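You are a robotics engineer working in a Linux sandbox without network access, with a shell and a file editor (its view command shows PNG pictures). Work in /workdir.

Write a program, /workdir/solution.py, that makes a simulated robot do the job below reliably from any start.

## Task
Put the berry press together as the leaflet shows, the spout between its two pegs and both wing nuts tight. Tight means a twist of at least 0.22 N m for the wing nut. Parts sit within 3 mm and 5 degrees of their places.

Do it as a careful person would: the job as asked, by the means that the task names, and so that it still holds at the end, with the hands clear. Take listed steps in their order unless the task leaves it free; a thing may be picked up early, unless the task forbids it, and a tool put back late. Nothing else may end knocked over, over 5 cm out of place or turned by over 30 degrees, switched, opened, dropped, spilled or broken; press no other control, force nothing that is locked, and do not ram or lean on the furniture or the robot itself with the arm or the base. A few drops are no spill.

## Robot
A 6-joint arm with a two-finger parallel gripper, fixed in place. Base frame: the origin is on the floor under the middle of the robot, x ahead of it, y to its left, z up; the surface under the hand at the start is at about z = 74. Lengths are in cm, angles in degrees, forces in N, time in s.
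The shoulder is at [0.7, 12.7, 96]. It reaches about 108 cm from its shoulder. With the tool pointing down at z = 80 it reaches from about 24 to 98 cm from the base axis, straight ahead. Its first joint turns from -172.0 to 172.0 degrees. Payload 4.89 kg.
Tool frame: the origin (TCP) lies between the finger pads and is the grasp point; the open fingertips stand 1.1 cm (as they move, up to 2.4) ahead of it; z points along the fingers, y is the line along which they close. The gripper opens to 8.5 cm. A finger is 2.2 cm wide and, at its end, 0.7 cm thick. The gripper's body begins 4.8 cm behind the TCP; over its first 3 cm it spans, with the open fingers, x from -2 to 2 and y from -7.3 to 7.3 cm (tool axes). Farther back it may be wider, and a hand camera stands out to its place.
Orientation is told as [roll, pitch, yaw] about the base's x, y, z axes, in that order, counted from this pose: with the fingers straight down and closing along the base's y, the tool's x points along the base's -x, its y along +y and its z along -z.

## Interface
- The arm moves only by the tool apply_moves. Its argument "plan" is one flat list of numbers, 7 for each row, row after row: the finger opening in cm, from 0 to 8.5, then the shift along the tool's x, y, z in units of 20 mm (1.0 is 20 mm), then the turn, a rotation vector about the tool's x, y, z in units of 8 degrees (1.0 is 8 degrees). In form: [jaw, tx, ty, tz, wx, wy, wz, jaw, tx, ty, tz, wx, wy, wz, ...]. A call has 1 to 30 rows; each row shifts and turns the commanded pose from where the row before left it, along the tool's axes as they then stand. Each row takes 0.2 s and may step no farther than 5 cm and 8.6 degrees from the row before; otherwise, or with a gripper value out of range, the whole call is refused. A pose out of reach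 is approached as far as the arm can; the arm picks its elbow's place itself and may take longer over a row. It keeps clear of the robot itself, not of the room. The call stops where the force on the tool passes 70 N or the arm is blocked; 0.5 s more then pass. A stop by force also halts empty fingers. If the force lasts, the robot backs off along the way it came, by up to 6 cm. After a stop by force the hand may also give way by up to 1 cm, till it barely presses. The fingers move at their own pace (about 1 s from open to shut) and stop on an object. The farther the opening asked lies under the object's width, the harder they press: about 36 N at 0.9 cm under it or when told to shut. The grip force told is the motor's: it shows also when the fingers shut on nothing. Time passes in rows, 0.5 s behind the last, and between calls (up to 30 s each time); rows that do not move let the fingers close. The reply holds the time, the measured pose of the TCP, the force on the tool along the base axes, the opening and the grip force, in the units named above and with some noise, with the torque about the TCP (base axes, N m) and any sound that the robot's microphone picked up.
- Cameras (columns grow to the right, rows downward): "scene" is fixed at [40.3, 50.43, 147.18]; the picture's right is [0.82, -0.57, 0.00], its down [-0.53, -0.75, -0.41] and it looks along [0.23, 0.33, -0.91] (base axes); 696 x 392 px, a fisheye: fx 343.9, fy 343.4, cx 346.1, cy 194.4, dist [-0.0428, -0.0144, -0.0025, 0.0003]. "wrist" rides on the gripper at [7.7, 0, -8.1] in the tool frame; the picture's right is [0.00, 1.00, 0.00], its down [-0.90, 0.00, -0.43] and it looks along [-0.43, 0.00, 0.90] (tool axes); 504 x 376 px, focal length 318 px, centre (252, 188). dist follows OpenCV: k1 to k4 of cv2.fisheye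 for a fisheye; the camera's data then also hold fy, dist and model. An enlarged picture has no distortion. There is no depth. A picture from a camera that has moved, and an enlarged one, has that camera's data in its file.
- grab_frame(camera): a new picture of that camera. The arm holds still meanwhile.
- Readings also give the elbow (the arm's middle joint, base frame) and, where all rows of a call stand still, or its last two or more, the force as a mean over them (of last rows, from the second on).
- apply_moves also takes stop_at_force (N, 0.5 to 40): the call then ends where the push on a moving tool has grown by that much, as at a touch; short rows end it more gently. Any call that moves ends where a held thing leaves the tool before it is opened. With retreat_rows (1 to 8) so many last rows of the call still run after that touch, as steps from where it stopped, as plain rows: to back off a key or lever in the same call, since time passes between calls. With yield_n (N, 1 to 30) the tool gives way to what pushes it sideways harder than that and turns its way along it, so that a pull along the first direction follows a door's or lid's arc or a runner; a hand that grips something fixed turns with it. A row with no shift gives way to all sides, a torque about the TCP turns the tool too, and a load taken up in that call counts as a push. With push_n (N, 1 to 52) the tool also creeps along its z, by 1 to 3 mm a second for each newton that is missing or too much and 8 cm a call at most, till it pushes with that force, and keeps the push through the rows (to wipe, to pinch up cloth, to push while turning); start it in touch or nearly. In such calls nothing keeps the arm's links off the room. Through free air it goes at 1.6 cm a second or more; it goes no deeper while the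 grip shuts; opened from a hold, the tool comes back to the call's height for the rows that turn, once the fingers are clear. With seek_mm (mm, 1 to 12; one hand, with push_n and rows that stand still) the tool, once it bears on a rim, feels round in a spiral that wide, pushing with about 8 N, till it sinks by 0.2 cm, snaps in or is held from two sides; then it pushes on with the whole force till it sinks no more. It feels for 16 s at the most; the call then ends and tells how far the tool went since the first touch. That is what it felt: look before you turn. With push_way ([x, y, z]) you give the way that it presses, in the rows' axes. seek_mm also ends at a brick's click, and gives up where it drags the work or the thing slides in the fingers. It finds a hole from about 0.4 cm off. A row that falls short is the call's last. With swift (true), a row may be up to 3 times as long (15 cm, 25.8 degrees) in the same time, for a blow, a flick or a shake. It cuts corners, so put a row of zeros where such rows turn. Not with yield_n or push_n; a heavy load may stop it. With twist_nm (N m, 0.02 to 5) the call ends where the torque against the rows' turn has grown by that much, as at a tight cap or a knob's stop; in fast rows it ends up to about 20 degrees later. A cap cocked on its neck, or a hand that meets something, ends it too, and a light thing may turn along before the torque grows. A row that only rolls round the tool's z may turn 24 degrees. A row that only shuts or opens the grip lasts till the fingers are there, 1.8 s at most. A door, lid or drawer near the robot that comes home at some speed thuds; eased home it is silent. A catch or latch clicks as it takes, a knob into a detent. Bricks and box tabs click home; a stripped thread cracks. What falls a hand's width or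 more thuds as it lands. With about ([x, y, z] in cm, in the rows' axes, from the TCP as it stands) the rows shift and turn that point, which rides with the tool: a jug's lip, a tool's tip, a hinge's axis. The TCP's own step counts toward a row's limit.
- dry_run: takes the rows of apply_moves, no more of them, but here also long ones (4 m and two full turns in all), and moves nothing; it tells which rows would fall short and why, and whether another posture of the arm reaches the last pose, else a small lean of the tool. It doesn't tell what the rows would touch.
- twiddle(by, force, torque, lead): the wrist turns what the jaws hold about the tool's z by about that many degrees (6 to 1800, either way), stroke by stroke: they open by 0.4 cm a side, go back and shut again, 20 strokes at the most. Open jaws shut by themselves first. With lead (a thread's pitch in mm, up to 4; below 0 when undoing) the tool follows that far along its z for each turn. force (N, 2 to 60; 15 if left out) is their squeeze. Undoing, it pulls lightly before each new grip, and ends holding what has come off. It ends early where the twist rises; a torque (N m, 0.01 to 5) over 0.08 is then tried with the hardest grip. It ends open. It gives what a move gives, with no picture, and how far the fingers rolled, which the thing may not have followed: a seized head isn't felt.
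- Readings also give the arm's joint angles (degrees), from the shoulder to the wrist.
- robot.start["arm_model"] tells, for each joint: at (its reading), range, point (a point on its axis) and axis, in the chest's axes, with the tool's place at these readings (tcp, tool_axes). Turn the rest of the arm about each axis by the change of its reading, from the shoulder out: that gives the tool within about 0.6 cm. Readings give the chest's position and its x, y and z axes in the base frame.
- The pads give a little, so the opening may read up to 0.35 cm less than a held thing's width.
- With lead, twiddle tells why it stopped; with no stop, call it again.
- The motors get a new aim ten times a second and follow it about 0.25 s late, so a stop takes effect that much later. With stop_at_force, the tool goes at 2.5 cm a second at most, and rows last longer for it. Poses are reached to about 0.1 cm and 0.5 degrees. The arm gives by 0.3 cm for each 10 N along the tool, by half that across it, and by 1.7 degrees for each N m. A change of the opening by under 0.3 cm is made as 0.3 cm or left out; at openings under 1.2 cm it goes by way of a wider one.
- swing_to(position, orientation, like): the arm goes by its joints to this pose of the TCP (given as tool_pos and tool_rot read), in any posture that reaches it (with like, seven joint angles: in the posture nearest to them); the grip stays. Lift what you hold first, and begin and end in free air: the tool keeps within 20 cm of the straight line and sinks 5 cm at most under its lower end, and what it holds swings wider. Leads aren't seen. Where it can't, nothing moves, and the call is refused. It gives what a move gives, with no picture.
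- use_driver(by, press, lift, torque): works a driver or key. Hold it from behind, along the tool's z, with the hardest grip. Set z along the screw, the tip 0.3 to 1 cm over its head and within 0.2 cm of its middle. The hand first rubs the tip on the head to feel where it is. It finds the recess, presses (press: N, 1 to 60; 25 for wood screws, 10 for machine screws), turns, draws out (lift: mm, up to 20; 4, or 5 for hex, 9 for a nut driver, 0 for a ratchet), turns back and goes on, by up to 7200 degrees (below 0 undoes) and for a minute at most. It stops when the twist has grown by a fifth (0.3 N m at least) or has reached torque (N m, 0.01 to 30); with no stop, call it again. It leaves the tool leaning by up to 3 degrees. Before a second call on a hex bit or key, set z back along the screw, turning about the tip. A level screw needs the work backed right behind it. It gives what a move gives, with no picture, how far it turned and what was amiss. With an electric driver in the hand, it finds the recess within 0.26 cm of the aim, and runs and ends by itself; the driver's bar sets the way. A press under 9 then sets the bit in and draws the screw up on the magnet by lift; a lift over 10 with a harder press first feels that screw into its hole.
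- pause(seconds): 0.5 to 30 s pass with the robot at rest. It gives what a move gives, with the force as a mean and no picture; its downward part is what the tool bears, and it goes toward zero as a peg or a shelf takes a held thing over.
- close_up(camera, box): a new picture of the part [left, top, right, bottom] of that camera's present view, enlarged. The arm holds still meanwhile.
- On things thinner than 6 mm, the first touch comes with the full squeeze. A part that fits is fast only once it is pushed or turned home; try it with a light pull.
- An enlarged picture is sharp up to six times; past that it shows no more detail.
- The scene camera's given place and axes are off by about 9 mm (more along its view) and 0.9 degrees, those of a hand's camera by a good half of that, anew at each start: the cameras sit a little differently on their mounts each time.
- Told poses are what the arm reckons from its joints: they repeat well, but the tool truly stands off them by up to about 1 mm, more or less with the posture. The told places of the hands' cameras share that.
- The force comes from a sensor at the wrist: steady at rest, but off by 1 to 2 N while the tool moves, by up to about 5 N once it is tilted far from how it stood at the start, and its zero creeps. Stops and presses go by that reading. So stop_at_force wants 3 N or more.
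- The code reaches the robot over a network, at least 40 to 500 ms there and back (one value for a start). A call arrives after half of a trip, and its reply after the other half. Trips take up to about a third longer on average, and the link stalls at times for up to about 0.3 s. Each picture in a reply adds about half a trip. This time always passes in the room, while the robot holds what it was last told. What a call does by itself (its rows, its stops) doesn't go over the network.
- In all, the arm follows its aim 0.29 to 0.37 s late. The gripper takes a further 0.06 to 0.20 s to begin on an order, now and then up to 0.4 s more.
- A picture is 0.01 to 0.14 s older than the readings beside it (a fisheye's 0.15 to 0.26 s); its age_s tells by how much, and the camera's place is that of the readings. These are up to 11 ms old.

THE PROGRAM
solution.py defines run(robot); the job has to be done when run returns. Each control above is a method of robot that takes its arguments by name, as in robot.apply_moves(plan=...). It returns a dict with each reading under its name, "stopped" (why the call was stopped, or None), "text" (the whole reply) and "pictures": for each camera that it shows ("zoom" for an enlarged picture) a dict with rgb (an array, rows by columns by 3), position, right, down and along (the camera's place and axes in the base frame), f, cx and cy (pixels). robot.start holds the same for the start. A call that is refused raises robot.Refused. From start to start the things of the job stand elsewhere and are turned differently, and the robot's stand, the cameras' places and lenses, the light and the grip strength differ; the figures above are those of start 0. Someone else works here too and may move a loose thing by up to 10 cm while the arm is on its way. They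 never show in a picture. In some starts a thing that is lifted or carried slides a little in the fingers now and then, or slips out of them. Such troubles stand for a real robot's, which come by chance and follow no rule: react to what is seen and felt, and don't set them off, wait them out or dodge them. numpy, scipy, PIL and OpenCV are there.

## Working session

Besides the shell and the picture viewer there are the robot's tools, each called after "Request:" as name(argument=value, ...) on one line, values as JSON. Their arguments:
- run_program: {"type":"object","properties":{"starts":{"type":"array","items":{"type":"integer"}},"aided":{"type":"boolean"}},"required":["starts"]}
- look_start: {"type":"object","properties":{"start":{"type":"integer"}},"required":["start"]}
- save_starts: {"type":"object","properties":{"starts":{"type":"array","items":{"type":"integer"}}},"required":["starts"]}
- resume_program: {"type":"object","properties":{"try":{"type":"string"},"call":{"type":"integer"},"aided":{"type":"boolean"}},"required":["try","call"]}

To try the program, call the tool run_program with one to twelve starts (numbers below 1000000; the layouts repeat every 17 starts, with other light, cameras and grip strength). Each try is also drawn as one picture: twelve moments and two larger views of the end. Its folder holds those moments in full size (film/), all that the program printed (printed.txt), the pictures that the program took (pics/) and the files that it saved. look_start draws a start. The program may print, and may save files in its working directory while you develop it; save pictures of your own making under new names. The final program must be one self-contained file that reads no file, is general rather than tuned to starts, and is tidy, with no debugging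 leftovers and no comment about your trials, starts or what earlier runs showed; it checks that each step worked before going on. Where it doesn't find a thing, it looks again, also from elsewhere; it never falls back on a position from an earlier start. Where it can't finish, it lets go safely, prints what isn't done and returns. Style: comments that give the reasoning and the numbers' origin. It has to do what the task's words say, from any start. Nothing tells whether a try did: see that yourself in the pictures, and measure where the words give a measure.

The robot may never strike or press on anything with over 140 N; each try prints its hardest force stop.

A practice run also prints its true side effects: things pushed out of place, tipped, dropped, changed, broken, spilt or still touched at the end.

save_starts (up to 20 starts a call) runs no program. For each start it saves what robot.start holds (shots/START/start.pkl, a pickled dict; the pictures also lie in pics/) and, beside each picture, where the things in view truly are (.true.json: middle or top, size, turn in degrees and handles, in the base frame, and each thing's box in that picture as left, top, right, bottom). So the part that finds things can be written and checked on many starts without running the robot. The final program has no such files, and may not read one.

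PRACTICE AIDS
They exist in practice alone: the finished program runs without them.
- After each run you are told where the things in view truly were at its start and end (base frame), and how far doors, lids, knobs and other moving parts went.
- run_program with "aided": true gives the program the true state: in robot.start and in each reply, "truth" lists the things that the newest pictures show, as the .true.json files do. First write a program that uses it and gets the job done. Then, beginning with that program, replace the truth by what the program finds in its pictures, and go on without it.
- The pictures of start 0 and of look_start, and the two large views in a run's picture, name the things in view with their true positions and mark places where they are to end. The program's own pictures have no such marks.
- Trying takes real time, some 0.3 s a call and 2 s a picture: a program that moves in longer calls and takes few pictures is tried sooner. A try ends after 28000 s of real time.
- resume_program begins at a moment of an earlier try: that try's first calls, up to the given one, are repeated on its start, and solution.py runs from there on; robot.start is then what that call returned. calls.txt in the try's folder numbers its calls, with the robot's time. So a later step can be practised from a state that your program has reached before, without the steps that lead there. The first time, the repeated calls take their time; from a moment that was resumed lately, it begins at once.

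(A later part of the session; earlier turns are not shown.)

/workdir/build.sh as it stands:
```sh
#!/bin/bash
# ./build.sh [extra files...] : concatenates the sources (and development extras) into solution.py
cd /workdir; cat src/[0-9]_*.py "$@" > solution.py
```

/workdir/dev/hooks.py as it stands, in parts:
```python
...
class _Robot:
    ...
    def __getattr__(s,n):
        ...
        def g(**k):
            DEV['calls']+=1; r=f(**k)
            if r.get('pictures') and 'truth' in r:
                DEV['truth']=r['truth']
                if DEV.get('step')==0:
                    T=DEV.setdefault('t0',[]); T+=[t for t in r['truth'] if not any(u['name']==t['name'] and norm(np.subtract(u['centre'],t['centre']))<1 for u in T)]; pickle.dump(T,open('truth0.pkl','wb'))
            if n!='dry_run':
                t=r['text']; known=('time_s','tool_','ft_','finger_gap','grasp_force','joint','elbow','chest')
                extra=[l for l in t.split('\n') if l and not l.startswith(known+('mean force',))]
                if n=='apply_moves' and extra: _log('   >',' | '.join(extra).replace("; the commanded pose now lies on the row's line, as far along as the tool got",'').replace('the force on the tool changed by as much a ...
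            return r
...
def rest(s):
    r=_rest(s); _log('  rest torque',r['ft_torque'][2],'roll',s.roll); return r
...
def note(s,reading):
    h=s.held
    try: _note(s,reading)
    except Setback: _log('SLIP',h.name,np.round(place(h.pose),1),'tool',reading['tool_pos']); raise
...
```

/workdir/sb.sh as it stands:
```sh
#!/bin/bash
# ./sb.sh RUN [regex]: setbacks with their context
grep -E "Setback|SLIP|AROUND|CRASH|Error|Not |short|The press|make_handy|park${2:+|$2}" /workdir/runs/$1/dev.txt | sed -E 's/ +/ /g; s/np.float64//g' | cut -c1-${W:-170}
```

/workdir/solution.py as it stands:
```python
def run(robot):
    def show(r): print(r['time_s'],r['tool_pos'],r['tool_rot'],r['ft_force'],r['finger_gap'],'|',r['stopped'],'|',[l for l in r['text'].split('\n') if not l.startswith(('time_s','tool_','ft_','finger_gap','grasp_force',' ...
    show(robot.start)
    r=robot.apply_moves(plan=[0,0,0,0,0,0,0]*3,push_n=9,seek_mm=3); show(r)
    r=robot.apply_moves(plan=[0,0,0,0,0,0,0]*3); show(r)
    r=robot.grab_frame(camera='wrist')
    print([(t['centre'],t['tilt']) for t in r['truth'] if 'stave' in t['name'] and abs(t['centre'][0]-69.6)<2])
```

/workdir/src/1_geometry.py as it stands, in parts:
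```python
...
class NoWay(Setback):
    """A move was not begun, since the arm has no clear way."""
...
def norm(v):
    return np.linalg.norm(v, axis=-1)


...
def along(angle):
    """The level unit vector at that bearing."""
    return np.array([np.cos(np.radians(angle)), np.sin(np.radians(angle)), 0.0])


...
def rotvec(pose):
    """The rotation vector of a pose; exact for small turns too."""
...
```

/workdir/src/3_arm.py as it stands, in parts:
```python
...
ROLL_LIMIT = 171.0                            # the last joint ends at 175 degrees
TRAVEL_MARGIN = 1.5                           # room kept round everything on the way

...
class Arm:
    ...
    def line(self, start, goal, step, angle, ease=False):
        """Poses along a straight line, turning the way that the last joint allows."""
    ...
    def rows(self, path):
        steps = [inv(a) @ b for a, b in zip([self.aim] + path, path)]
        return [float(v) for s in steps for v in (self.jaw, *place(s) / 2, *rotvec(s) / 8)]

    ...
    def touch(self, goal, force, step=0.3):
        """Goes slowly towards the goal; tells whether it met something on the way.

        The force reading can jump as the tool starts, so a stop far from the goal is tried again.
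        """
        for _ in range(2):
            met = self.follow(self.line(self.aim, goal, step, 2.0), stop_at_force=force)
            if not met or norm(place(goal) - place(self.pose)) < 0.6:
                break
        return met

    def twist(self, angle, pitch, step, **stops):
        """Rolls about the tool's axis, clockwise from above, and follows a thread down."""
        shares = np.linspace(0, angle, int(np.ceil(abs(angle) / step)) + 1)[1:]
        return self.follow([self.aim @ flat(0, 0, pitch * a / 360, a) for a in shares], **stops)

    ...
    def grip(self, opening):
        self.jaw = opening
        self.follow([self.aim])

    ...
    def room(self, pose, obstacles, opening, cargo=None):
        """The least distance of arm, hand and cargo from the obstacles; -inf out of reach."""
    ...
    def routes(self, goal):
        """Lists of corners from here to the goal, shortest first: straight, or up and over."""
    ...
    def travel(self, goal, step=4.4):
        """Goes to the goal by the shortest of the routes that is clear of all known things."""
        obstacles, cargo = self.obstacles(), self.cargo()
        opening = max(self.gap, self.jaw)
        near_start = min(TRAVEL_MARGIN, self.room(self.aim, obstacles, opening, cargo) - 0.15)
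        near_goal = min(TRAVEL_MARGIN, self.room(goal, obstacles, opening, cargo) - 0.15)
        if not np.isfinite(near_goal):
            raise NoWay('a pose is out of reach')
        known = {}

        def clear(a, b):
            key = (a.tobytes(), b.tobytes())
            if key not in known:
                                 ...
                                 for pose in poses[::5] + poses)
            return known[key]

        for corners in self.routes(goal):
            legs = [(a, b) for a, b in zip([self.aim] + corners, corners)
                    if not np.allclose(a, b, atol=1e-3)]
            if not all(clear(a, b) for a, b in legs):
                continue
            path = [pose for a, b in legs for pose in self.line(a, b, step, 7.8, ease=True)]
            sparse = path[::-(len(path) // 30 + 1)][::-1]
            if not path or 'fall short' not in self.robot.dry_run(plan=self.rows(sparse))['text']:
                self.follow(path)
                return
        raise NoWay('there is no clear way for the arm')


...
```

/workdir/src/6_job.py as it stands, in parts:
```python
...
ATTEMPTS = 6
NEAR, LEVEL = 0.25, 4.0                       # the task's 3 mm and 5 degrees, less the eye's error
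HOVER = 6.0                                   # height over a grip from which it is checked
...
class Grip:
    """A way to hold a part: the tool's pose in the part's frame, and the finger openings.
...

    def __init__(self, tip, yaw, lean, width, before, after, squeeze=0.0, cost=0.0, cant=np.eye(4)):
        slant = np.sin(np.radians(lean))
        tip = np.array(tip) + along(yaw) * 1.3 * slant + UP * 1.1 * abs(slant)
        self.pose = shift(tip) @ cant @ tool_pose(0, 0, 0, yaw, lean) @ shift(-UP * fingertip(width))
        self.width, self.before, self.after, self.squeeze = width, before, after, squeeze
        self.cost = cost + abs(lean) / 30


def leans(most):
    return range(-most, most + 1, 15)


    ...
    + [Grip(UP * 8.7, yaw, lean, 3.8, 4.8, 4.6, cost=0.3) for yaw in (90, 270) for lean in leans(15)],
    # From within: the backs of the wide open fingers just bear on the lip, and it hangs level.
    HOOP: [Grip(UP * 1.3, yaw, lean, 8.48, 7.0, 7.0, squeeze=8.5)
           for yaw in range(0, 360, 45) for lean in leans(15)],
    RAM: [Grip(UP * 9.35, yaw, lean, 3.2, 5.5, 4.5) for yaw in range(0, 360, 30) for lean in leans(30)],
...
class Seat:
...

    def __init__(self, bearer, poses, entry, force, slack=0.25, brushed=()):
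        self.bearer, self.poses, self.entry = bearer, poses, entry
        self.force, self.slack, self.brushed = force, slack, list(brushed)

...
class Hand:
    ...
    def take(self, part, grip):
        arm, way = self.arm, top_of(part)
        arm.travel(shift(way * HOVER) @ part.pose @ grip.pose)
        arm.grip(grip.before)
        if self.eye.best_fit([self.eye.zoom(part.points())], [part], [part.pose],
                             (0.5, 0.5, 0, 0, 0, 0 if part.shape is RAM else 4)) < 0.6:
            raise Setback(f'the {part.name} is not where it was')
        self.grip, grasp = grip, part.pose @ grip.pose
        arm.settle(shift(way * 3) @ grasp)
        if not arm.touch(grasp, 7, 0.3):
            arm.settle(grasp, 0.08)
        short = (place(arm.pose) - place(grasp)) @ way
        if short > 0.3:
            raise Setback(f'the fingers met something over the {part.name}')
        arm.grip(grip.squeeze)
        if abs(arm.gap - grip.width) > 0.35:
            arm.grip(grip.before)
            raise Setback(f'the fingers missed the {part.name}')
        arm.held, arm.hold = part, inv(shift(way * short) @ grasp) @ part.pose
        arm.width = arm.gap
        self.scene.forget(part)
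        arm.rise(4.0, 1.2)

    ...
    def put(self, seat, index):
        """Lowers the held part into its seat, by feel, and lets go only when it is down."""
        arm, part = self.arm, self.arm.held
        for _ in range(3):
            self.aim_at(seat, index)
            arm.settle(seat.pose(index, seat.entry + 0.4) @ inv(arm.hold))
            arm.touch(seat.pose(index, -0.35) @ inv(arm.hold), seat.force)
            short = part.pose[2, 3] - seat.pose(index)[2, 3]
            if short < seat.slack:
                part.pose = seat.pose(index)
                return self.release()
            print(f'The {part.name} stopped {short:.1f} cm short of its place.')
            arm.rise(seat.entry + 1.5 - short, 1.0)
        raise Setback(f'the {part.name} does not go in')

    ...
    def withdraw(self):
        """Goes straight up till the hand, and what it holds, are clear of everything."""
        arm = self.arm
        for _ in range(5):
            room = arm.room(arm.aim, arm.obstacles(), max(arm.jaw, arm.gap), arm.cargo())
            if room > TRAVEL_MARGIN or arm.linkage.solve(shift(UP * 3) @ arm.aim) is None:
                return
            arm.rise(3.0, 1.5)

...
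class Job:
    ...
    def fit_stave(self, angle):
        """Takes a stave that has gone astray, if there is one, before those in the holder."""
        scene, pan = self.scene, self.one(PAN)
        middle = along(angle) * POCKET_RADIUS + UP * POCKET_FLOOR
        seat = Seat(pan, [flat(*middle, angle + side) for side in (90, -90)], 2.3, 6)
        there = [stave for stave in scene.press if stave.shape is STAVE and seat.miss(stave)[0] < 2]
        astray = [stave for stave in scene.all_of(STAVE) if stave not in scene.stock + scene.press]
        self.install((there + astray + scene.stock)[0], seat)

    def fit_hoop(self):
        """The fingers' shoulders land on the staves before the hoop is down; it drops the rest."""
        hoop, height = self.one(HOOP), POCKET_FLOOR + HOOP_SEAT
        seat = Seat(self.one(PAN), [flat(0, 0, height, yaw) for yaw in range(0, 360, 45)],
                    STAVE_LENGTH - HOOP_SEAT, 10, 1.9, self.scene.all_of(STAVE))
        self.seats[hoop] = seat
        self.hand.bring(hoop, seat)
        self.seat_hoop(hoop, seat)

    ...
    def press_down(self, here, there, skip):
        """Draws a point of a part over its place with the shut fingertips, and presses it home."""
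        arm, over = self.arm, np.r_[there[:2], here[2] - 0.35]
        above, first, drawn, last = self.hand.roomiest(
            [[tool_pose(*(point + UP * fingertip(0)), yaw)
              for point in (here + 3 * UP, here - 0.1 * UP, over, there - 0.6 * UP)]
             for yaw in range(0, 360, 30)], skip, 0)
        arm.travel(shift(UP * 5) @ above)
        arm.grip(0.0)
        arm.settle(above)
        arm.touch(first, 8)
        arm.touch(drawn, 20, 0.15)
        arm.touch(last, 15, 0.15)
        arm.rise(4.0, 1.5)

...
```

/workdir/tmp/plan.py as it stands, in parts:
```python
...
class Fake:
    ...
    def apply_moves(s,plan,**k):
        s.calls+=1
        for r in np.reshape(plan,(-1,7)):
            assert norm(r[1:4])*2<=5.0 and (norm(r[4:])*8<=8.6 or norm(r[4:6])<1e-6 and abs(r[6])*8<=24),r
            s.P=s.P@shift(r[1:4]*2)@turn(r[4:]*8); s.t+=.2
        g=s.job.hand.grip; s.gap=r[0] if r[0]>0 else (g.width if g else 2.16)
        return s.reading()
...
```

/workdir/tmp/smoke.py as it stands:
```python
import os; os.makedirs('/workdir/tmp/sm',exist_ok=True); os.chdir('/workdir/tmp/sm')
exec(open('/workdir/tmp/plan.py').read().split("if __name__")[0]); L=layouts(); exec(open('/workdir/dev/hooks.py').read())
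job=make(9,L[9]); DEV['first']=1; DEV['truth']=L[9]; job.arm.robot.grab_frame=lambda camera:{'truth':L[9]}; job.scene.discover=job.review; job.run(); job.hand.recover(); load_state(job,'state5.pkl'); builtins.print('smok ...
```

```bash
cd /workdir && mkdir -p bak/055 && cp src/*.py dev/hooks.py bak/055/
python3 - <<'E'
import re
def sub(f,a,b):
    s=open(f).read(); assert s.count(a)==1,(f,a,s.count(a)); open(f,'w').write(s.replace(a,b))
A='src/3_arm.py'; J='src/6_job.py'
sub(A,"TRAVEL_MARGIN = 1.5                           # room kept round everything on the way","MARGINS = (3.0, 1.5)                          # room kept round everything on the way: wish, need")
sub(A,'''    def twist(self, angle, pitch, step, **stops):''','''    def seek(self):
        """Feels round for the hole, 3 mm wide, while pressing the held thing lightly down."""
        down = [float(v) for v in -UP @ self.aim[:3, :3]]
        self.note(self.robot.apply_moves(plan=self.rows([self.aim] * 3), push_n=9, seek_mm=3,
                                         push_way=down))
        self.aim = self.pose

    def twist(self, angle, pitch, step, **stops):''')
s=open(A).read(); i=s.index("        near_start = min(TRAVEL_MARGIN"); j=s.index("            path = [pose for a, b in legs")
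s=s[:i]+'''        near_start, near_goal = (self.room(end, obstacles, opening, cargo) - 0.15
                                 for end in (self.aim, goal))
        if not np.isfinite(near_goal):
            raise NoWay('a pose is out of reach')
        known = {}

        def funnel(pose, end, room):          # a tight place is left and entered steeply
            aside = norm((pose - end)[:2, 3]) + 0.15 * norm(rotvec(pose @ inv(end)))
            return room + 0.4 * aside

        def clear(a, b, margin):
            key = (a.tobytes(), b.tobytes(), margin)
            if key not in known:
                poses = self.line(a, b, 1.5, 6.0)
                known[key] = all(self.room(pose, obstacles, opening, cargo)
                                 >= min(funnel(pose, a, near_start) if a is self.aim else margin,
                                        funnel(pose, b, near_goal) if b is goal else margin, margin)
                                 for pose in poses[::5] + poses)
            return known[key]

        for margin, corners in product(MARGINS, self.routes(goal)):
            legs = [(a, b) for a, b in zip([self.aim] + corners, corners)
                    if not np.allclose(a, b, atol=1e-3)]
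            if not all(clear(a, b, margin) for a, b in legs):
                continue
'''+s[j:]
open(A,'w').write(s)
sub(J,"room > TRAVEL_MARGIN or","room > MARGINS[1] or")
sub(J,"NEAR, LEVEL = 0.25, 4.0                       # the task's 3 mm and 5 degrees, less the eye's error","NEAR, LEVEL = 0.3, 5.0                        # the task's 3 mm and 5 degrees")
sub(J,'''    # From within: the backs of the wide open fingers just bear on the lip, and it hangs level.
    HOOP: [Grip(UP * 1.3, yaw, lean, 8.48, 7.0, 7.0, squeeze=8.5)
           for yaw in range(0, 360, 45) for lean in leans(15)],''','''    # By its wall, and not deep: the inner finger comes down on a stave's top.
    HOOP: [Grip(along(a) * 6.0 + UP * 1.3, a + side, lean, 1.3, 3.5, 2.4, cost=abs(lean) / 30)
           for a in range(0, 360, 45) for side in (90, -90) for lean in leans(15)],''')
sub(J,"width, before, after, squeeze=0.0, cost=0.0,","width, before, after, cost=0.0,")
sub(J,"self.width, self.before, self.after, self.squeeze = width, before, after, squeeze","self.width, self.before, self.after = width, before, after")
sub(J,"arm.grip(grip.squeeze)","arm.grip(0.0)")
sub(J,"force, slack=0.25, brushed=()):","force, slack=0.5, brushed=()):")
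sub(J,'''            arm.touch(seat.pose(index, -0.35) @ inv(arm.hold), seat.force)
            short = part.pose[2, 3] - seat.pose(index)[2, 3]
''','''            arm.touch(seat.pose(index, -0.6) @ inv(arm.hold), seat.force)
            if part.pose[2, 3] > seat.pose(index)[2, 3] + 0.3 and part.shape is not HOOP:
                arm.seek()
            short = part.pose[2, 3] - seat.pose(index)[2, 3]
''')
sub(J,"for side in (90, -90)], 2.3, 6)","for side in (90, -90)], 2.3, 6, 0.75)")
sub(J,"STAVE_LENGTH - HOOP_SEAT, 10, 1.9,","STAVE_LENGTH - HOOP_SEAT, 10, 1.8,")
sub(J,'''"""The fingers' shoulders land on the staves before the hoop is down; it drops the rest."""''','''"""The inner finger lands on a stave before the hoop is down; it drops the rest."""''')
sub('dev/hooks.py',"known=('time_s',","known=('time_s',")
E
grep -n "touch" src/3_arm.py | head; cat tmp/smoke.py | head -30; nproc; free -g | head -2
```

```text
12:    """How far the fingertips stand ahead of the TCP; found by touching the table."""
175:    def touch(self, goal, force, step=0.3):
import os; os.makedirs('/workdir/tmp/sm',exist_ok=True); os.chdir('/workdir/tmp/sm')
exec(open('/workdir/tmp/plan.py').read().split("if __name__")[0]); L=layouts(); exec(open('/workdir/dev/hooks.py').read())
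job=make(9,L[9]); DEV['first']=1; DEV['truth']=L[9]; job.arm.robot.grab_frame=lambda camera:{'truth':L[9]}; job.scene.discover=job.review; job.run(); job.hand.recover(); load_state(job,'state5.pkl'); builtins.print('smoke ok',len(open('dev.txt').read()))
2
               total        used        free      shared  buff/cache   available
Mem:               3           0           3           0           0           3
```

```bash
cd /workdir && sed -i 's/norm(place(goal) - place(self.pose)) < 0.6:/norm(place(goal) - place(self.pose)) < 0.9:/' src/3_arm.py && ./build.sh && time python3 tmp/smoke.py && time python3 tmp/plan.py 2>&1 | cut -c1-210 | tail -20
```

```text
smoke ok 4265
6 The press is together and both wing nuts are tight.
    pan:60/0.1 hoop:40/0.0 ram:2/0.0 beam:2/0.0 nut:3/0.0 nut:1/1.0 515s 9cpu
7 The press is together and both wing nuts are tight.
    pan:20/0.0 hoop:43/0.0 ram:2/0.0 beam:2/0.0 nut:24/0.0 nut:4/0.5 517s 10cpu
8 The press is together and both wing nuts are tight.
    pan:60/0.1 hoop:34/0.0 ram:7/0.0 beam:2/0.0 nut:3/0.0 nut:47/2.0 503s 9cpu
9 The press is together and both wing nuts are tight.
    pan:62/1.4 pan:60/0.1 hoop:37/0.0 ram:2/0.0 beam:2/0.0 nut:3/0.0 nut:14/1.9 529s 12cpu
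10 The press is together and both wing nuts are tight.
    pan:60/0.1 hoop:16/0.0 ram:7/0.0 beam:2/0.0 nut:25/0.5 nut:3/0.0 503s 10cpu
11 The press is together and both wing nuts are tight.
    pan:20/0.0 hoop:16/0.0 ram:12/0.0 beam:2/0.0 nut:3/0.0 nut:4/0.5 514s 9cpu
12 The press is together and both wing nuts are tight.
    pan:60/0.1 hoop:1/0.0 ram:2/0.0 beam:2/0.0 nut:3/0.0 nut:3/0.0 498s 9cpu
13 The press is together and both wing nuts are tight.
    pan:60/0.1 hoop:10/0.0 ram:2/0.0 beam:3/0.5 nut:25/0.5 nut:48/2.5 518s 10cpu
14 The press is together and both wing nuts are tight.
    pan:61/1.4 hoop:46/0.0 ram:7/0.0 beam:3/0.5 nut:24/0.0 nut:13/1.9 509s 9cpu
15 The press is together and both wing nuts are tight.
    pan:20/0.0 hoop:7/0.0 ram:2/0.0 beam:2/0.0 nut:3/0.0 nut:24/0.0 509s 10cpu
real	0m13.936s
user	0m13.742s
sys	0m0.199s

real	2m26.223s
user	2m25.957s
sys	0m0.425s
```

```bash
cd /workdir && ./build.sh dev/hooks.py
```

```text
(no output)
```

Request:
run_program(starts=[0,2,3,4,5,6,10,12,13,14,15,16], aided=true)

```text
start 0: the program ran to its end; ended at 1661 s after 865 calls; force stops 0; side effects: none; picture: runs/057_start0/film.png
truly, at the start (base frame, cm): juice pan middle [73.4, 20.1, 75.4], turned -43.0 degrees; press stave middle [22.8, 50.7, 80.3], turned 36.0 degrees; press stave middle [25.8, 46.7, 80.3], turned 36.0 degrees; press stave middle [28.8, 42.7, 80.3], turned 36.0 degrees; press stave middle [31.8, 38.6, 80.3], turned 36.0 degrees; press stave middle [28.3, 54.7, 80.3], turned 36.0 degrees; press stave middle [31.3, 50.7, 80.3], turned 36.0 degrees; press stave middle [34.2, 46.7, 80.3], turned 36.0 degrees; press stave middle [37.2, 42.7, 80.3], turned 36.0 degrees; basket hoop middle [52.4, 67.5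, 75.1], turned -126.0 degrees; press ram middle [42.1, 84.0, 80.0], turned 45.0 degrees; press beam middle [92.5, 17.3, 75.1], turned 43.0 degrees; wing nut middle [64.5, -2.7, 75.2], turned 135.0 degrees; wing nut middle [90.7, 5.1, 75.2], turned 18.0 degrees; berry press base middle [58.7, 39.6, 84.8], turned -45.0 degrees; stave holder middle [30.0, 46.7, 75.4], turned -54.0 degrees
truly, at the end (base frame, cm): juice pan middle [57.4, 38.2, 78.0], turned -45.0 degrees; press stave middle [54.7, 35.5, 82.5], turned 135.0 degrees; press stave middle [52.9, 39.4, 82.5], turned 90.0 degrees; press stave middle [64.3, 39.4, 82.5], turned -91.0 degrees; press stave middle [58.7, 33.8, 82.5], turned 0.0 degrees; press stave middle [58.7, 45.2, 82.5], turned 180.0 degrees; press stave middle [62.7, 43.5, 82.5], turned -45.0 degrees; press stave middle [62.7, 35.5, 82.5], turned -136.0 degrees; basket hoop middle [58.6, 39.5, 87.1], turned -136.0 degrees; press ram middle [58.6, 39.5, 84.8], turned -36.0 degrees; press beam middle [58.7, 39.5, 91.9], turned -45.0 degrees; wing nut middle [51.3, 47.0, 94.1], turned 134.0 degrees; wing nut middle [66.0, 32.2, 94.3], turned 104.0 degrees; berry press base middle [58.7, 39.6, 84.8], turned -45.0 degrees; leaflet middle [84.8, 52.8, 87.3], turned -40.0 degrees

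start 2: the program ran to its end; ended at 1624 s after 992 calls; force stops 0; side effects: none; picture: runs/057_start2/film.png
truly, at the start (base frame, cm): juice pan middle [76.6, 16.8, 75.4], turned -49.0 degrees; press stave middle [24.9, 46.5, 80.3], turned 15.0 degrees; press stave middle [26.2, 41.6, 80.3], turned 15.0 degrees; press stave middle [27.5, 36.8, 80.3], turned 15.0 degrees; press stave middle [28.8, 32.0, 80.3], turned 15.0 degrees; press stave middle [31.5, 48.2, 80.3], turned 15.0 degrees; press stave middle [32.8, 43.4, 80.3], turned 15.0 degrees; press stave middle [34.1, 38.6, 80.3], turned 15.0 degrees; press stave middle [35.4, 33.8, 80.3], turned 15.0 degrees; basket hoop middle [62.1, 60.0, 75.1], turned -135.0 degrees; press ram middle [43.5, 70.1, 80.0], turned 171.0 degrees; press beam middle [84.1, 3.6, 75.1], turned 46.0 degrees; wing nut middle [91.1, 0.0, 75.2], turned 153.0 degrees; wing nut middle [100.6, 6.0, 75.2], turned -133.0 degrees
truly, at the end (base frame, cm): juice pan middle [57.2, 31.3, 78.0], turned -45.0 degrees; press stave middle [54.5, 28.5, 82.5], turned 134.0 degrees; press stave middle [52.8, 32.5, 82.5], turned 90.0 degrees; press stave middle [64.2, 32.6, 82.5], turned -91.0 degrees; press stave middle [54.5, 36.6, 82.5], turned 45.0 degrees; press stave middle [58.6, 26.9, 82.5], turned 0.0 degrees; press stave middle [58.6, 38.3, 82.5], turned 180.0 degrees; press stave middle [62.6, 36.6, 82.5], turned -46.0 degrees; press stave middle [62.7, 28.6, 82.5], turned -136.0 degrees; basket hoop middle [58.5, 32.5, 87.2], turned 179.0 degrees; press ram middle [58.6, 32.5, 84.8], turned 125.0 degrees; press beam middle [58.6, 32.6, 91.9], turned -45.0 degrees; wing nut middle [66.0, 25.2, 94.3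], turned 81.0 degrees; wing nut middle [51.3, 39.9, 94.1], turned -28.0 degrees; berry press base middle [58.7, 32.5, 84.8], turned -45.0 degrees; leaflet middle [88.5, 42.0, 87.3], turned -40.0 degrees

start 3: the program ran to its end; ended at 1317 s after 778 calls; force stops 0; side effects: none; picture: runs/057_start3/film.png
truly, at the start (base frame, cm): juice pan middle [89.5, 33.6, 75.4], turned -20.0 degrees; press stave middle [33.9, 63.0, 80.3], turned 19.0 degrees; press stave middle [35.5, 58.2, 80.3], turned 19.0 degrees; press stave middle [37.1, 53.5, 80.3], turned 19.0 degrees; press stave middle [38.7, 48.7, 80.3], turned 19.0 degrees; press stave middle [40.3, 65.1, 80.3], turned 19.0 degrees; press stave middle [41.9, 60.4, 80.3], turned 19.0 degrees; press stave middle [43.5, 55.7, 80.3], turned 19.0 degrees; press stave middle [45.1, 50.9, 80.3], turned 19.0 degrees; basket hoop middle [52.4, 76.5, 75.1], turned 159.0 degrees; press ram middle [36.1, 88.3, 80.0], turned 48.0 degrees; press beam middle [73.1, 11.9, 75.1], turned 84.0 degrees; wing nut middle [95.9, 2.3, 75.2], turned 45.0 degrees; wing nut middle [102.1, 13.1, 75.2], turned 167.0 degrees; stave holder middle [39.5, 56.9, 75.4], turned -71.0 degrees; berry press base middle [62.2, 43.1, 84.8], turned -45.0 degrees
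truly, at the end (base frame, cm): juice pan middle [60.8, 41.7, 78.0], turned -45.0 degrees; press stave middle [58.1, 39.0, 82.5], turned 135.0 degrees; press stave middle [56.5, 43.0, 82.5], turned 90.0 degrees; press stave middle [67.8, 43.0, 82.5], turned -90.0 degrees; press stave middle [58.1, 47.1, 82.5], turned 45.0 degrees; press stave middle [62.1, 37.3, 82.5], turned 1.0 degrees; press stave middle [62.2, 48.7, 82.5], turned -180.0 degrees; press stave middle [66.1, 47.0, 82.5], turned -45.0 degrees; press stave middle [66.2, 38.9, 82.5], turned -135.0 degrees; basket hoop middle [62.3, 43.1, 87.2], turned 90.0 degrees; press ram middle [62.1, 43.0, 84.8], turned 3.0 degrees; press beam middle [62.2, 43.1, 91.9], turned -45.0 degrees; wing nut middle [69.6, 35.8, 94.2], turned -91.0 degrees; wing nut middle [54.9, 50.5, 94.2], turned -63.0 degrees; berry press base middle [62.2, 43.1, 84.8], turned -45.0 degrees

start 4: the program ran to its end; ended at 697 s after 472 calls; force stops 0; side effects: none; picture: runs/057_start4/film.png
truly, at the start (base frame, cm): juice pan middle [52.6, -61.3, 75.4], turned -92.0 degrees; press stave middle [58.5, -6.5, 80.3], turned -2.0 degrees; press stave middle [58.3, -11.5, 80.3], turned -2.0 degrees; press stave middle [58.2, -16.5, 80.3], turned -2.0 degrees; press stave middle [58.0, -21.5, 80.3], turned -2.0 degrees; press stave middle [65.3, -6.7, 80.3], turned -2.0 degrees; press stave middle [65.1, -11.7, 80.3], turned -2.0 degrees; press stave middle [65.0, -16.7, 80.3], turned -2.0 degrees; press stave middle [64.8, -21.7, 80.3], turned -2.0 degrees; basket hoop middle [88.5, -13.4, 75.1], turned 96.0 degrees; press ram middle [46.8, 7.0, 80.0], turned -147.0 degrees; press beam middle [50.5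, -77.0, 75.1], turned -7.0 degrees; wing nut middle [33.1, -71.4, 75.2], turned 19.0 degrees; wing nut middle [49.0, -87.3, 75.2], turned 154.0 degrees
truly, at the end (base frame, cm): juice pan middle [57.7, -38.5, 78.0], turned -90.0 degrees; press stave middle [58.5, -6.5, 80.3], turned -2.0 degrees; press stave middle [58.3, -11.5, 80.3], turned -2.0 degrees; press stave middle [58.2, -16.5, 80.3], turned -2.0 degrees; press stave middle [58.0, -21.5, 80.3], turned -2.0 degrees; press stave middle [65.3, -6.7, 80.3], turned -2.0 degrees; press stave middle [65.1, -11.7, 80.3], turned -2.0 degrees; press stave middle [65.0, -16.7, 80.3], turned -2.0 degrees; press stave middle [54.4, -61.3, 79.5], turned 88.0 degrees; basket hoop middle [88.5, -13.4, 75.1], turned 96.0 degrees; press beam middle [50.5, -77.0, 75.1], turned -7.0 degrees; wing nut middle [33.1, -71.4, 75.2], turned 19.0 degrees; wing nut middle [49.0, -87.3, 75.2], turned 154.0 degrees; berry press base middle [59.5, -38.5, 84.8], turned -90.0 degrees

start 5: the program ran to its end; ended at 1372 s after 775 calls; force stops 0; side effects: none; picture: runs/057_start5/film.png
truly, at the start (base frame, cm): juice pan middle [67.7, 19.8, 75.4], turned -45.0 degrees; press stave middle [22.0, 54.9, 80.3], turned 48.0 degrees; press stave middle [25.7, 51.5, 80.3], turned 48.0 degrees; press stave middle [29.5, 48.2, 80.3], turned 48.0 degrees; press stave middle [33.2, 44.9, 80.3], turned 48.0 degrees; press stave middle [26.5, 60.0, 80.3], turned 48.0 degrees; press stave middle [30.3, 56.6, 80.3], turned 48.0 degrees; press stave middle [34.0, 53.3, 80.3], turned 48.0 degrees; press stave middle [37.7, 50.0, 80.3], turned 48.0 degrees; basket hoop middle [35.2, 75.6, 75.1], turned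 131.0 degrees; press ram middle [15.6, 64.6, 80.0], turned -15.0 degrees; press beam middle [78.6, 14.0, 75.1], turned 45.0 degrees; wing nut middle [76.6, 1.6, 75.2], turned -32.0 degrees; wing nut middle [88.9, 30.6, 75.2], turned 81.0 degrees; stave holder middle [29.9, 52.4, 75.4], turned -42.0 degrees; berry press base middle [51.6, 39.6, 84.8], turned -45.0 degrees
truly, at the end (base frame, cm): juice pan middle [50.2, 38.3, 78.0], turned -45.0 degrees; press stave middle [47.5, 35.5, 82.5], turned 136.0 degrees; press stave middle [45.7, 39.6, 82.5], turned 92.0 degrees; press stave middle [57.2, 39.6, 82.5], turned -89.0 degrees; press stave middle [51.4, 33.9, 82.5], turned 2.0 degrees; press stave middle [51.4, 45.3, 82.5], turned -179.0 degrees; press stave middle [55.4, 43.7, 82.5], turned -44.0 degrees; press stave middle [55.4, 35.5, 82.5], turned 46.0 degrees; basket hoop middle [51.5, 39.6, 87.1], turned 137.0 degrees; press ram middle [51.5, 39.6, 84.8], turned -59.0 degrees; press beam middle [51.5, 39.6, 91.9], turned -45.0 degrees; wing nut middle [44.2, 46.9, 94.1], turned 143.0 degrees; wing nut middle [59.0, 32.2, 94.3], turned 104.0 degrees; berry press base middle [51.6, 39.6, 84.8], turned -45.0 degrees; leaflet middle [71.4, 65.5, 87.3], turned -56.0 degrees

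start 6: the program ran to its end; ended at 1386 s after 771 calls; force stops 0; side effects: none; picture: runs/057_start6/film.png
truly, at the start (base frame, cm): juice pan middle [75.9, 7.8, 75.4], turned -45.0 degrees; press stave middle [27.1, 43.7, 80.3], turned 34.0 degrees; press stave middle [29.9, 39.5, 80.3], turned 34.0 degrees; press stave middle [32.7, 35.4, 80.3], turned 34.0 degrees; press stave middle [35.5, 31.3, 80.3], turned 34.0 degrees; press stave middle [32.7, 47.5, 80.3], turned 34.0 degrees; press stave middle [35.5, 43.4, 80.3], turned 34.0 degrees; press stave middle [38.3, 39.2, 80.3], turned 34.0 degrees; press stave middle [41.1, 35.1, 80.3], turned 34.0 degrees; basket hoop middle [63.8, 55.0, 75.1], turned 134.0 degrees; press ram middle [46.6, 66.6, 80.0], turned -179.0 degrees; press beam middle [90.8, 4.0, 75.1], turned 46.0 degrees; wing nut middle [78.9, -8.6, 75.2], turned -122.0 degrees; wing nut middle [99.8, -1.0, 75.2], turned -133.0 degrees; stave holder middle [34.1, 39.4, 75.4], turned -56.0 degrees; berry press base middle [62.2, 29.0, 84.8], turned -45.0 degrees
truly, at the end (base frame, cm): juice pan middle [61.0, 27.7, 78.0], turned -45.0 degrees; press stave middle [58.2, 25.0, 82.5], turned 135.0 degrees; press stave middle [56.5, 29.0, 82.5], turned 91.0 degrees; press stave middle [68.0, 29.0, 82.5], turned -90.0 degrees; press stave middle [58.2, 33.0, 82.5], turned 45.0 degrees; press stave middle [62.2, 23.3, 82.5], turned 0.0 degrees; press stave middle [62.2, 34.7, 82.5], turned -179.0 degrees; press stave middle [66.2, 33.0, 82.5], turned -44.0 degrees; press stave middle [66.3, 25.0, 82.5], turned -134.0 degrees; basket hoop middle [62.2, 29.1, 87.1], turned 91.0 degrees; press ram middle [62.2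, 28.9, 84.8], turned 136.0 degrees; press beam middle [62.2, 29.0, 91.9], turned -45.0 degrees; wing nut middle [69.6, 21.7, 94.2], turned -177.0 degrees; wing nut middle [54.9, 36.4, 94.2], turned 25.0 degrees; berry press base middle [62.2, 29.0, 84.8], turned -45.0 degrees; leaflet middle [94.6, 41.3, 87.3], turned -29.0 degrees

start 10: the program ran to its end; ended at 1857 s after 1075 calls; force stops 0; side effects: none; picture: runs/057_start10/film.png
truly, at the start (base frame, cm): juice pan middle [86.7, 6.7, 75.4], turned -38.0 degrees; press stave middle [31.9, 39.0, 80.3], turned 40.0 degrees; press stave middle [35.1, 35.1, 80.3], turned 40.0 degrees; press stave middle [38.3, 31.3, 80.3], turned 40.0 degrees; press stave middle [41.5, 27.5, 80.3], turned 40.0 degrees; press stave middle [37.1, 43.3, 80.3], turned 40.0 degrees; press stave middle [40.3, 39.5, 80.3], turned 40.0 degrees; press stave middle [43.5, 35.7, 80.3], turned 40.0 degrees; press stave middle [46.7, 31.8, 80.3], turned 40.0 degrees; basket hoop middle [54.0, 49.6, 75.1], turned 53.0 degrees; press ram middle [26.7, 51.5, 80.0], turned -100.0 degrees; press beam middle [58.9, -1.0, 75.1], turned -56.0 degrees; wing nut middle [98.4, -11.2, 75.2], turned 169.0 degrees; stave holder middle [39.3, 35.4, 75.4], turned -50.0 degrees; berry press base middle [65.8, 25.5, 84.8], turned -45.0 degrees
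truly, at the end (base frame, cm): juice pan middle [64.5, 24.2, 78.0], turned -45.0 degrees; press stave middle [61.8, 21.5, 82.5], turned 135.0 degrees; press stave middle [60.1, 25.5, 82.5], turned 90.0 degrees; press stave middle [71.5, 25.5, 82.5], turned -90.0 degrees; press stave middle [61.7, 29.5, 82.5], turned 45.0 degrees; press stave middle [65.8, 19.8, 82.5], turned 0.0 degrees; press stave middle [65.8, 31.2, 82.5], turned 1.0 degrees; press stave middle [69.8, 29.5, 82.5], turned -45.0 degrees; basket hoop middle [65.8, 25.4, 87.2], turned 0.0 degrees; press ram middle [65.8, 25.4, 84.8], turned -145.0 degrees; press beam middle [65.8, 25.4, 91.9], turned 135.0 degrees; wing nut middle [95.3, -15.6, 75.0], turned 87.0 degrees; wing nut middle [98.4, -11.2, 75.2], turned 169.0 degrees

start 12: the program ran to its end; ended at 970 s after 581 calls; force stops 0; side effects: none; picture: runs/057_start12/film.png
truly, at the start (base frame, cm): juice pan middle [78.9, -38.5, 75.4], turned -93.0 degrees; press stave middle [57.8, 23.0, 80.3], turned -30.0 degrees; press stave middle [55.3, 18.6, 80.3], turned -30.0 degrees; press stave middle [52.9, 14.3, 80.3], turned -30.0 degrees; press stave middle [50.4, 10.0, 80.3], turned -30.0 degrees; press stave middle [63.7, 19.6, 80.3], turned -30.0 degrees; press stave middle [61.2, 15.3, 80.3], turned -30.0 degrees; press stave middle [58.8, 10.9, 80.3], turned -30.0 degrees; press stave middle [56.3, 6.6, 80.3], turned -30.0 degrees; basket hoop middle [81.4, 14.3, 75.1], turned 21.0 degrees; press ram middle [81.7, 33.2, 80.0], turned -5.0 degrees; press beam middle [67.7, -51.4, 75.1], turned -2.0 degrees; stave holder middle [57.0, 14.8, 75.4], turned -120.0 degrees; berry press base middle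 [64.5, -13.5, 84.8], turned -90.0 degrees
truly, at the end (base frame, cm): juice pan middle [62.6, -13.4, 78.0], turned -89.0 degrees; press stave middle [57.8, 23.2, 80.3], turned -30.0 degrees; press stave middle [55.3, 18.9, 80.3], turned -30.0 degrees; press stave middle [68.5, -17.3, 82.5], turned -134.0 degrees; press stave middle [64.4, -7.6, 82.5], turned 1.0 degrees; press stave middle [63.7, 19.8, 80.3], turned -30.0 degrees; press stave middle [81.1, 13.6, 79.5], turned -129.0 degrees; press stave middle [70.1, -13.3, 82.5], turned -88.0 degrees; press stave middle [64.5, -19.1, 82.5], turned -179.0 degrees; basket hoop middle [81.4, 14.3, 75.1], turned 21.0 degrees; press ram middle [81.7, 33.2, 80.0], turned -5.0 degrees; press beam middle [67.7, -51.4, 75.1], turned -2.0 degrees; stave holder middle [57.0, 15.0, 75.4], turned -120.0 degrees; berry press base middle [64.5, -13.5, 84.8], turned -90.0 degrees; leaflet middle [101.9, -18.0, 87.3], turned -92.0 degrees

start 13: the program ran to its end; ended at 1843 s after 909 calls; force stops 0; side effects: none; picture: runs/057_start13/film.png
truly, at the start (base frame, cm): juice pan middle [85.3, 11.8, 75.4], turned -49.0 degrees; press stave middle [33.3, 36.1, 80.3], turned 80.0 degrees; press stave middle [38.2, 35.3, 80.3], turned 80.0 degrees; press stave middle [43.1, 34.4, 80.3], turned 80.0 degrees; press stave middle [48.0, 33.6, 80.3], turned 80.0 degrees; press stave middle [34.4, 42.8, 80.3], turned 80.0 degrees; press stave middle [39.3, 42.0, 80.3], turned 80.0 degrees; press stave middle [44.3, 41.1, 80.3], turned 80.0 degrees; press stave middle [49.2, 40.3, 80.3], turned 80.0 degrees; basket hoop middle [65.6, 60.3, 75.1], turned 116.0 degrees; press ram middle [30.3,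 62.3, 80.0], turned -32.0 degrees; press beam middle [99.9, 6.4, 75.1], turned 39.0 degrees; wing nut middle [93.8, -16.3, 75.2], turned 150.0 degrees; wing nut middle [108.1, 3.9, 75.2], turned -77.0 degrees; stave holder middle [41.2, 38.2, 75.4], turned -10.0 degrees
truly, at the end (base frame, cm): juice pan middle [68.0, 27.7, 78.0], turned -46.0 degrees; press stave middle [65.3, 25.0, 82.5], turned 135.0 degrees; press stave middle [63.6, 29.1, 82.5], turned -90.0 degrees; press stave middle [75.0, 28.9, 82.5], turned 89.0 degrees; press stave middle [65.3, 33.0, 82.5], turned 44.0 degrees; press stave middle [69.2, 23.3, 82.5], turned -180.0 degrees; press stave middle [69.3, 34.7, 82.5], turned 179.0 degrees; press stave middle [73.4, 33.0, 82.5], turned -45.0 degrees; press stave middle [73.3, 24.9, 82.5], turned -135.0 degrees; basket hoop middle [69.3, 28.9, 87.2], turned 44.0 degrees; press ram middle [69.4, 29.0, 84.8], turned -77.0 degrees; press beam middle [69.4, 29.0, 91.9], turned -45.0 degrees; wing nut middle [61.9, 36.3, 94.1], turned 136.0 degrees; wing nut middle [76.6, 21.6, 94.3], turned -20.0 degrees; berry press base middle [69.3, 29.0, 84.8], turned -45.0 degrees

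start 14: the program ran to its end; ended at 1105 s after 683 calls; force stops 0; side effects: none; picture: runs/057_start14/film.png
truly, at the start (base frame, cm): juice pan middle [95.8, 27.5, 75.4], turned -43.0 degrees; press stave middle [36.8, 51.5, 80.3], turned 60.0 degrees; press stave middle [41.1, 49.0, 80.3], turned 60.0 degrees; press stave middle [45.5, 46.5, 80.3], turned 60.0 degrees; press stave middle [49.8, 44.1, 80.3], turned 60.0 degrees; press stave middle [40.2, 57.4, 80.3], turned 60.0 degrees; press stave middle [44.5, 54.9, 80.3], turned 60.0 degrees; press stave middle [48.9, 52.4, 80.3], turned 60.0 degrees; press stave middle [53.2, 50.0, 80.3], turned 60.0 degrees; basket hoop middle [61.6, 62.8, 75.1], turned 153.0 degrees; press ram middle [45.7, 76.7, 80.0], turned -116.0 degrees; press beam middle [98.1, 11.2, 75.1], turned 47.0 degrees; wing nut middle [108.5, 5.1, 75.2], turned -55.0 degrees; berry press base middle [69.3, 36.1, 84.8], turned -45.0 degrees
truly, at the end (base frame, cm): juice pan middle [68.0, 34.8, 78.0], turned -45.0 degrees; press stave middle [61.6, 63.0, 79.5], turned -101.0 degrees; press stave middle [63.6, 36.0, 82.5], turned 90.0 degrees; press stave middle [75.0, 36.0, 82.5], turned -90.0 degrees; press stave middle [65.3, 40.1, 82.5], turned 45.0 degrees; press stave middle [69.4, 30.4, 82.5], turned 1.0 degrees; press stave middle [69.3, 41.8, 82.5], turned 180.0 degrees; press stave middle [73.3, 40.1, 82.5], turned -45.0 degrees; press stave middle [73.3, 32.0, 82.5], turned 45.0 degrees; basket hoop middle [61.6, 62.8, 75.1], turned 153.0 degrees; press ram middle [45.7, 76.7, 80.0], turned -116.0 degrees; stave holder middle [45.5, 51.4, 75.4], turned -26.0 degrees; berry press base middle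 [69.3, 36.1, 84.8], turned -45.0 degrees; leaflet middle [94.4, 60.1, 87.3], turned -45.0 degrees

start 15: the program ran to its end; ended at 1362 s after 1717 calls; force stops 0; side effects: none; picture: runs/057_start15/film.png
truly, at the start (base frame, cm): juice pan middle [70.5, 18.1, 75.4], turned -45.0 degrees; press stave middle [15.4, 41.3, 80.3], turned 55.0 degrees; press stave middle [19.6, 38.4, 80.3], turned 55.0 degrees; press stave middle [23.7, 35.6, 80.3], turned 55.0 degrees; press stave middle [27.8, 32.7, 80.3], turned 55.0 degrees; press stave middle [19.3, 46.8, 80.3], turned 55.0 degrees; press stave middle [23.4, 44.0, 80.3], turned 55.0 degrees; press stave middle [27.5, 41.1, 80.3], turned 55.0 degrees; press stave middle [31.6, 38.3, 80.3], turned 55.0 degrees; basket hoop middle [48.7, 60.5, 75.1], turned -45.0 degrees; press ram middle [27.9, 69.4, 80.0], turned -76.0 degrees; press beam middle [75.8, 6.2, 75.1], turned 45.0 degrees; wing nut middle [78.7, -0.9, 75.2], turned 54.0 degrees; berry press base middle [51.6, 32.5, 84.8], turned -45.0 degrees; leaflet middle [84.3, 44.6, 87.3], turned -42.0 degrees; stave holder middle [23.5, 39.8, 75.4], turned -35.0 degrees
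truly, at the end (base frame, cm): juice pan middle [50.4, 31.3, 78.0], turned -45.0 degrees; press stave middle [15.4, 41.3, 80.3], turned 55.0 degrees; press stave middle [19.6, 38.4, 80.3], turned 55.0 degrees; press stave middle [72.3, 19.6, 79.5], turned 136.0 degrees; press stave middle [47.6, 36.6, 82.5], turned 45.0 degrees; press stave middle [19.3, 46.8, 80.3], turned 55.0 degrees; press stave middle [23.4, 44.0, 80.3], turned 55.0 degrees; press stave middle [55.6, 36.7, 82.5], turned -44.0 degrees; press stave middle [55.7, 28.6, 82.5], turned -134.0 degrees; basket hoop middle [48.7, 60.5, 75.1], turned -45.0 degrees; press ram middle [27.9, 69.4, 80.0], turned -76.0 degrees; press beam middle [75.8, 6.2, 75.1], turned 45.0 degrees; wing nut middle [87.0, 3.8, 75.2], turned -154.0 degrees; leaflet middle [84.3, 44.6, 87.3], turned -42.0 degrees; berry press base middle [51.6, 32.5, 84.8], turned -45.0 degrees

start 16: the program ran to its end; ended at 1641 s after 790 calls; force stops 0; side effects: none; picture: runs/057_start16/film.png
truly, at the start (base frame, cm): juice pan middle [74.5, 8.6, 75.4], turned -47.0 degrees; press stave middle [27.6, 39.7, 80.3], turned 59.0 degrees; press stave middle [31.9, 37.1, 80.3], turned 59.0 degrees; press stave middle [36.1, 34.5, 80.3], turned 59.0 degrees; press stave middle [40.4, 31.9, 80.3], turned 59.0 degrees; press stave middle [31.1, 45.5, 80.3], turned 59.0 degrees; press stave middle [35.4, 42.9, 80.3], turned 59.0 degrees; press stave middle [39.7, 40.3, 80.3], turned 59.0 degrees; press stave middle [43.9, 37.7, 80.3], turned 59.0 degrees; basket hoop middle [51.0, 53.6, 75.1], turned -61.0 degrees; press ram middle [40.5, 68.8, 80.0], turned -62.0 degrees; press beam middle [90.9, 7.2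, 75.1], turned 44.0 degrees; wing nut middle [80.1, -18.8, 75.2], turned 108.0 degrees; wing nut middle [95.9, -1.6, 75.2], turned 102.0 degrees
truly, at the end (base frame, cm): juice pan middle [61.0, 27.7, 78.0], turned -45.0 degrees; press stave middle [58.2, 25.0, 82.5], turned 135.0 degrees; press stave middle [56.5, 29.0, 82.5], turned 90.0 degrees; press stave middle [67.9, 29.0, 82.5], turned -90.0 degrees; press stave middle [58.2, 33.0, 82.5], turned 46.0 degrees; press stave middle [62.2, 23.3, 82.5], turned 0.0 degrees; press stave middle [62.2, 34.7, 82.5], turned -180.0 degrees; press stave middle [66.3, 33.0, 82.5], turned -45.0 degrees; press stave middle [66.3, 25.0, 82.5], turned -135.0 degrees; basket hoop middle [62.2, 29.0, 87.2], turned -89.0 degrees; press ram middle [62.2, 29.1, 84.8], turned -106.0 degrees; press beam middle [62.2, 29.1, 91.9], turned -45.0 degrees; wing nut middle [54.9, 36.4, 94.1], turned 156.0 degrees; wing nut middle [69.6, 21.7, 94.2], turned 54.0 degrees; berry press base middle [62.2, 29.0, 84.8], turned -45.0 degrees; leaflet middle [85.4, 50.5, 87.3], turned -41.0 degrees
```

```bash
cd /workdir
for s in 4 12 14 15 10; do echo "== $s"; W=150 ./sb.sh 057_start$s | grep -v AROUND | uniq -c | head -12; done
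```

```text
== 4
      1 The stave stopped 0.9 cm short of its place.
      1 Setback: the stave does not come in line with its place.
      1 [136 236s v40] park
      5 Setback: the stave is not to be found.
      1 Not done: stand the staves in, put the hoop on, put the ram in, put the beam on, run the wing nuts on, tighten the wing nuts, look it over.
== 12
      1 The stave stopped 1.0 cm short of its place.
      1 Setback: the stave does not come in line with its place.
      1 [242 444s v60] park
      1 The stave stopped 1.4 cm short of its place.
      1 Setback: the stave does not hang in the fingers as it should.
      1 [306 559s v77] park
      4 Setback: the stave is not to be found.
      1 Not done: stand the staves in, put the hoop on, put the ram in, put the beam on, run the wing nuts on, tighten the wing nuts, look it over.
== 14
      1 The stave stopped 0.9 cm short of its place.
      1 Setback: the stave does not come in line with its place.
      1 [323 566s v74] park
      2 The stave stopped 1.9 cm short of its place.
      5 Setback: the stave is not to be found.
      1 Not done: stand the staves in, put the hoop on, put the ram in, put the beam on, run the wing nuts on, tighten the wing nuts, look it over.
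== 15
      1 Setback: the pan is not where it was.
      3 The stave stopped 1.0 cm short of its place.
      1 Setback: the stave does not go in.
      1 [557 580s v51] park
      5 Setback: the stave is not to be found.
      1 Not done: stand the staves in, put the hoop on, put the ram in, put the beam on, run the wing nuts on, tighten the wing nuts, look it over.
== 10
      1 [72 130s v20] SLIP pan [87.9 8.1 74. ] tool [80.24, 6.79, 81.44]
      1 Setback: the pan slipped out of the fingers.
      1 Setback: the hoop does not settle on the staves.
      1 [715 1314s v122] SLIP wing nut [ 92.9 -15.9 74. ] tool [92.86, -15.83, 80.72]
      1 Setback: the wing nut slipped out of the fingers.
      5 Setback: the wing nut is not to be found.
      1 Not done: run the wing nuts on, tighten the wing nuts, look it over.
```

```bash
cd /workdir && for s in 4 15; do echo "== $s"; grep -m1 -B12 -A9 "short of its place" runs/057_start$s/dev.txt | sed -E 's/ +/ /g; s/stopped in row/r/; s/the tool went since the first touch/went/' | cut -c1-175; done
```

```text
== 4
[100 177s v28] fit15 stave 0.98 by [-0.04 -0.05 0. ] [0. 0. 0.1] err(-0.00,-0.09,0.00 w0.4 t0.0/0)
[107 189s v28] grip 8 w3.8 cost 0.8 at [ 64.8 -21.5 90. ]
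[107 189s v28] put 1
[107 189s v28] aim_at 1
[111 196s v30] fit16 stave 0.94 by [0.19 0.06 1.81] [0.2 1.5 0.1] err(0.05,-0.16,-0.25 w0.3 t1.6/0)
[111 196s v30] fit17 pan 0.83 by [-0.01 -0.01 0.01] [-0. 0. -0.1] err(0.04,0.05,0.09 w0.1 t0.2/0)
[115 199s v32] fit18 stave 0.95 by [-0.04 0.02 0.01] [-0.1 -0.2 -0. ] err(0.06,-0.24,-0.22 w0.3 t0.3/1)
[115 199s v32] fit19 pan 0.83 by [ 0. -0.04 0.01] [-0. 0. -0.1] err(0.04,0.01,0.10 w0.1 t0.2/0)
[115 199s v32] load [1.3, -0.8, 1.4] 34.6 3.8
[120 204s v32] > r 8: FORCE [59.37, -43.61, 91.22] [0.6, -0.8, 2.8] -0.01 3.8
[121 206s v32] > r 3: FORCE [59.41, -43.62, 91.22] [0.4, -0.6, 1.8] -0.01 3.8
[122 208s v32] > went: [0.11, 0.08, -0.23] [59.55, -43.54, 90.98] [0.1, -0.5, 9.8] -0.05 3.8
The stave stopped 0.9 cm short of its place.
[123 227s v32] aim_at 1
[127 229s v34] fit20 stave 0.80 by [ 0.02 -0.03 -0.14] [ 2.7 -0.5 -0.3] err(-0.01,-0.16,-0.18 w-0.8 t2.4/4)
[127 229s v34] fit21 pan 0.81 by [ 0. 0.02 -0. ] [0. 0. 0.] err(0.05,0.02,0.10 w0.1 t0.2/0)
[130 231s v36] fit22 stave 0.93 by [0.01 0.15 0. ] [ 0.9 -0.4 -0.3] err(0.03,-0.23,-0.27 w-0.1 t0.6/1)
[130 231s v36] fit23 pan 0.83 by [-0.01 0. 0. ] [-0. -0. -0.1] err(0.04,0.03,0.10 w0.0 t0.2/0)
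[133 234s v38] fit24 stave 0.90 by [-0. -0. 0.01] [ 0. -0.1 -0. ] err(0.03,-0.18,-0.25 w-0.1 t0.6/1)
[133 234s v38] fit25 pan 0.83 by [-0.02 -0.01 0. ] [-0. -0. -0.] err(0.02,0.02,0.10 w0.0 t0.2/0)
[136 236s v40] fit26 stave 0.90 by [ 0. 0.01 -0. ] [-0. 0. -0.] err(0.03,-0.28,-0.25 w-0.0 t0.6/1)
[136 236s v40] fit27 pan 0.83 by [-0. 0. 0.] [-0. 0. 0.] err(0.02,0.02,0.10 w0.0 t0.2/0)
== 15
[505 448s v44] ==== STEP 5 fit_stave 45
[505 448s v44] take stave
[510 459s v45] fit30 stave 0.83 by [ 0. -0.01 0. ] [0. 0. 0.1] err(0.01,0.03,0.00 w0.4 t0.0/0)
[517 471s v45] grip 4 w1.0 cost 0.0 at [23.6 35.6 89.8]
[517 471s v45] put 0
[517 471s v45] aim_at 0
[522 483s v47] fit31 stave 0.89 by [-0.02 -0.02 -0.07] [ 0.3 -0.5 -0. ] err(0.01,-0.07,0.04 w0.0 t0.5/1)
[522 483s v47] fit32 pan 0.91 by [ 0.02 -0.01 -0. ] [-0. 0. 0.] err(0.06,0.01,0.11 w0.2 t0.2/0)
[522 483s v47] load [0.3, -0.5, -0.1] 26.0 0.99
[527 489s v47] > r 7: FORCE [57.48, 32.52, 89.45] [-0.4, 0.2, 0.9] 0.01 0.99
[528 491s v47] > r 3: FORCE [57.47, 32.51, 89.45] [0.1, 0.1, 0.8] 0.01 0.99
[529 492s v47] > went: [0.16, -0.07, -0.28] [57.64, 32.42, 89.14] [-3.5, 0.7, 7.6] 0.01 0.99
The stave stopped 1.0 cm short of its place.
[530 512s v47] aim_at 0
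[534 514s v49] fit33 stave 0.75 by [-0.06 0.01 -0.07] [-0.3 -0. 0. ] err(0.12,-0.39,-0.09 w0.2 t0.8/5)
[534 514s v49] fit34 pan 0.90 by [0. 0.02 0. ] [0. 0. 0.] err(0.06,0.03,0.11 w0.2 t0.2/0)
[534 514s v49] load [0.4, 0.6, -0.5] 25.8 0.99
[539 520s v49] > r 7: FORCE [57.39, 32.61, 89.17] [0.6, 0.3, 0.6] -0.01 0.99
[540 522s v49] > r 3: FORCE [57.42, 32.6, 89.16] [0.7, -0.5, 0.4] -0.03 0.99
[541 523s v49] > went: [0.13, -0.02, -0.17] [57.53, 32.59, 89.02] [-1.2, 0.5, 6.8] 0.03 0.99
The stave stopped 1.0 cm short of its place.
[542 543s v49] aim_at 0
```

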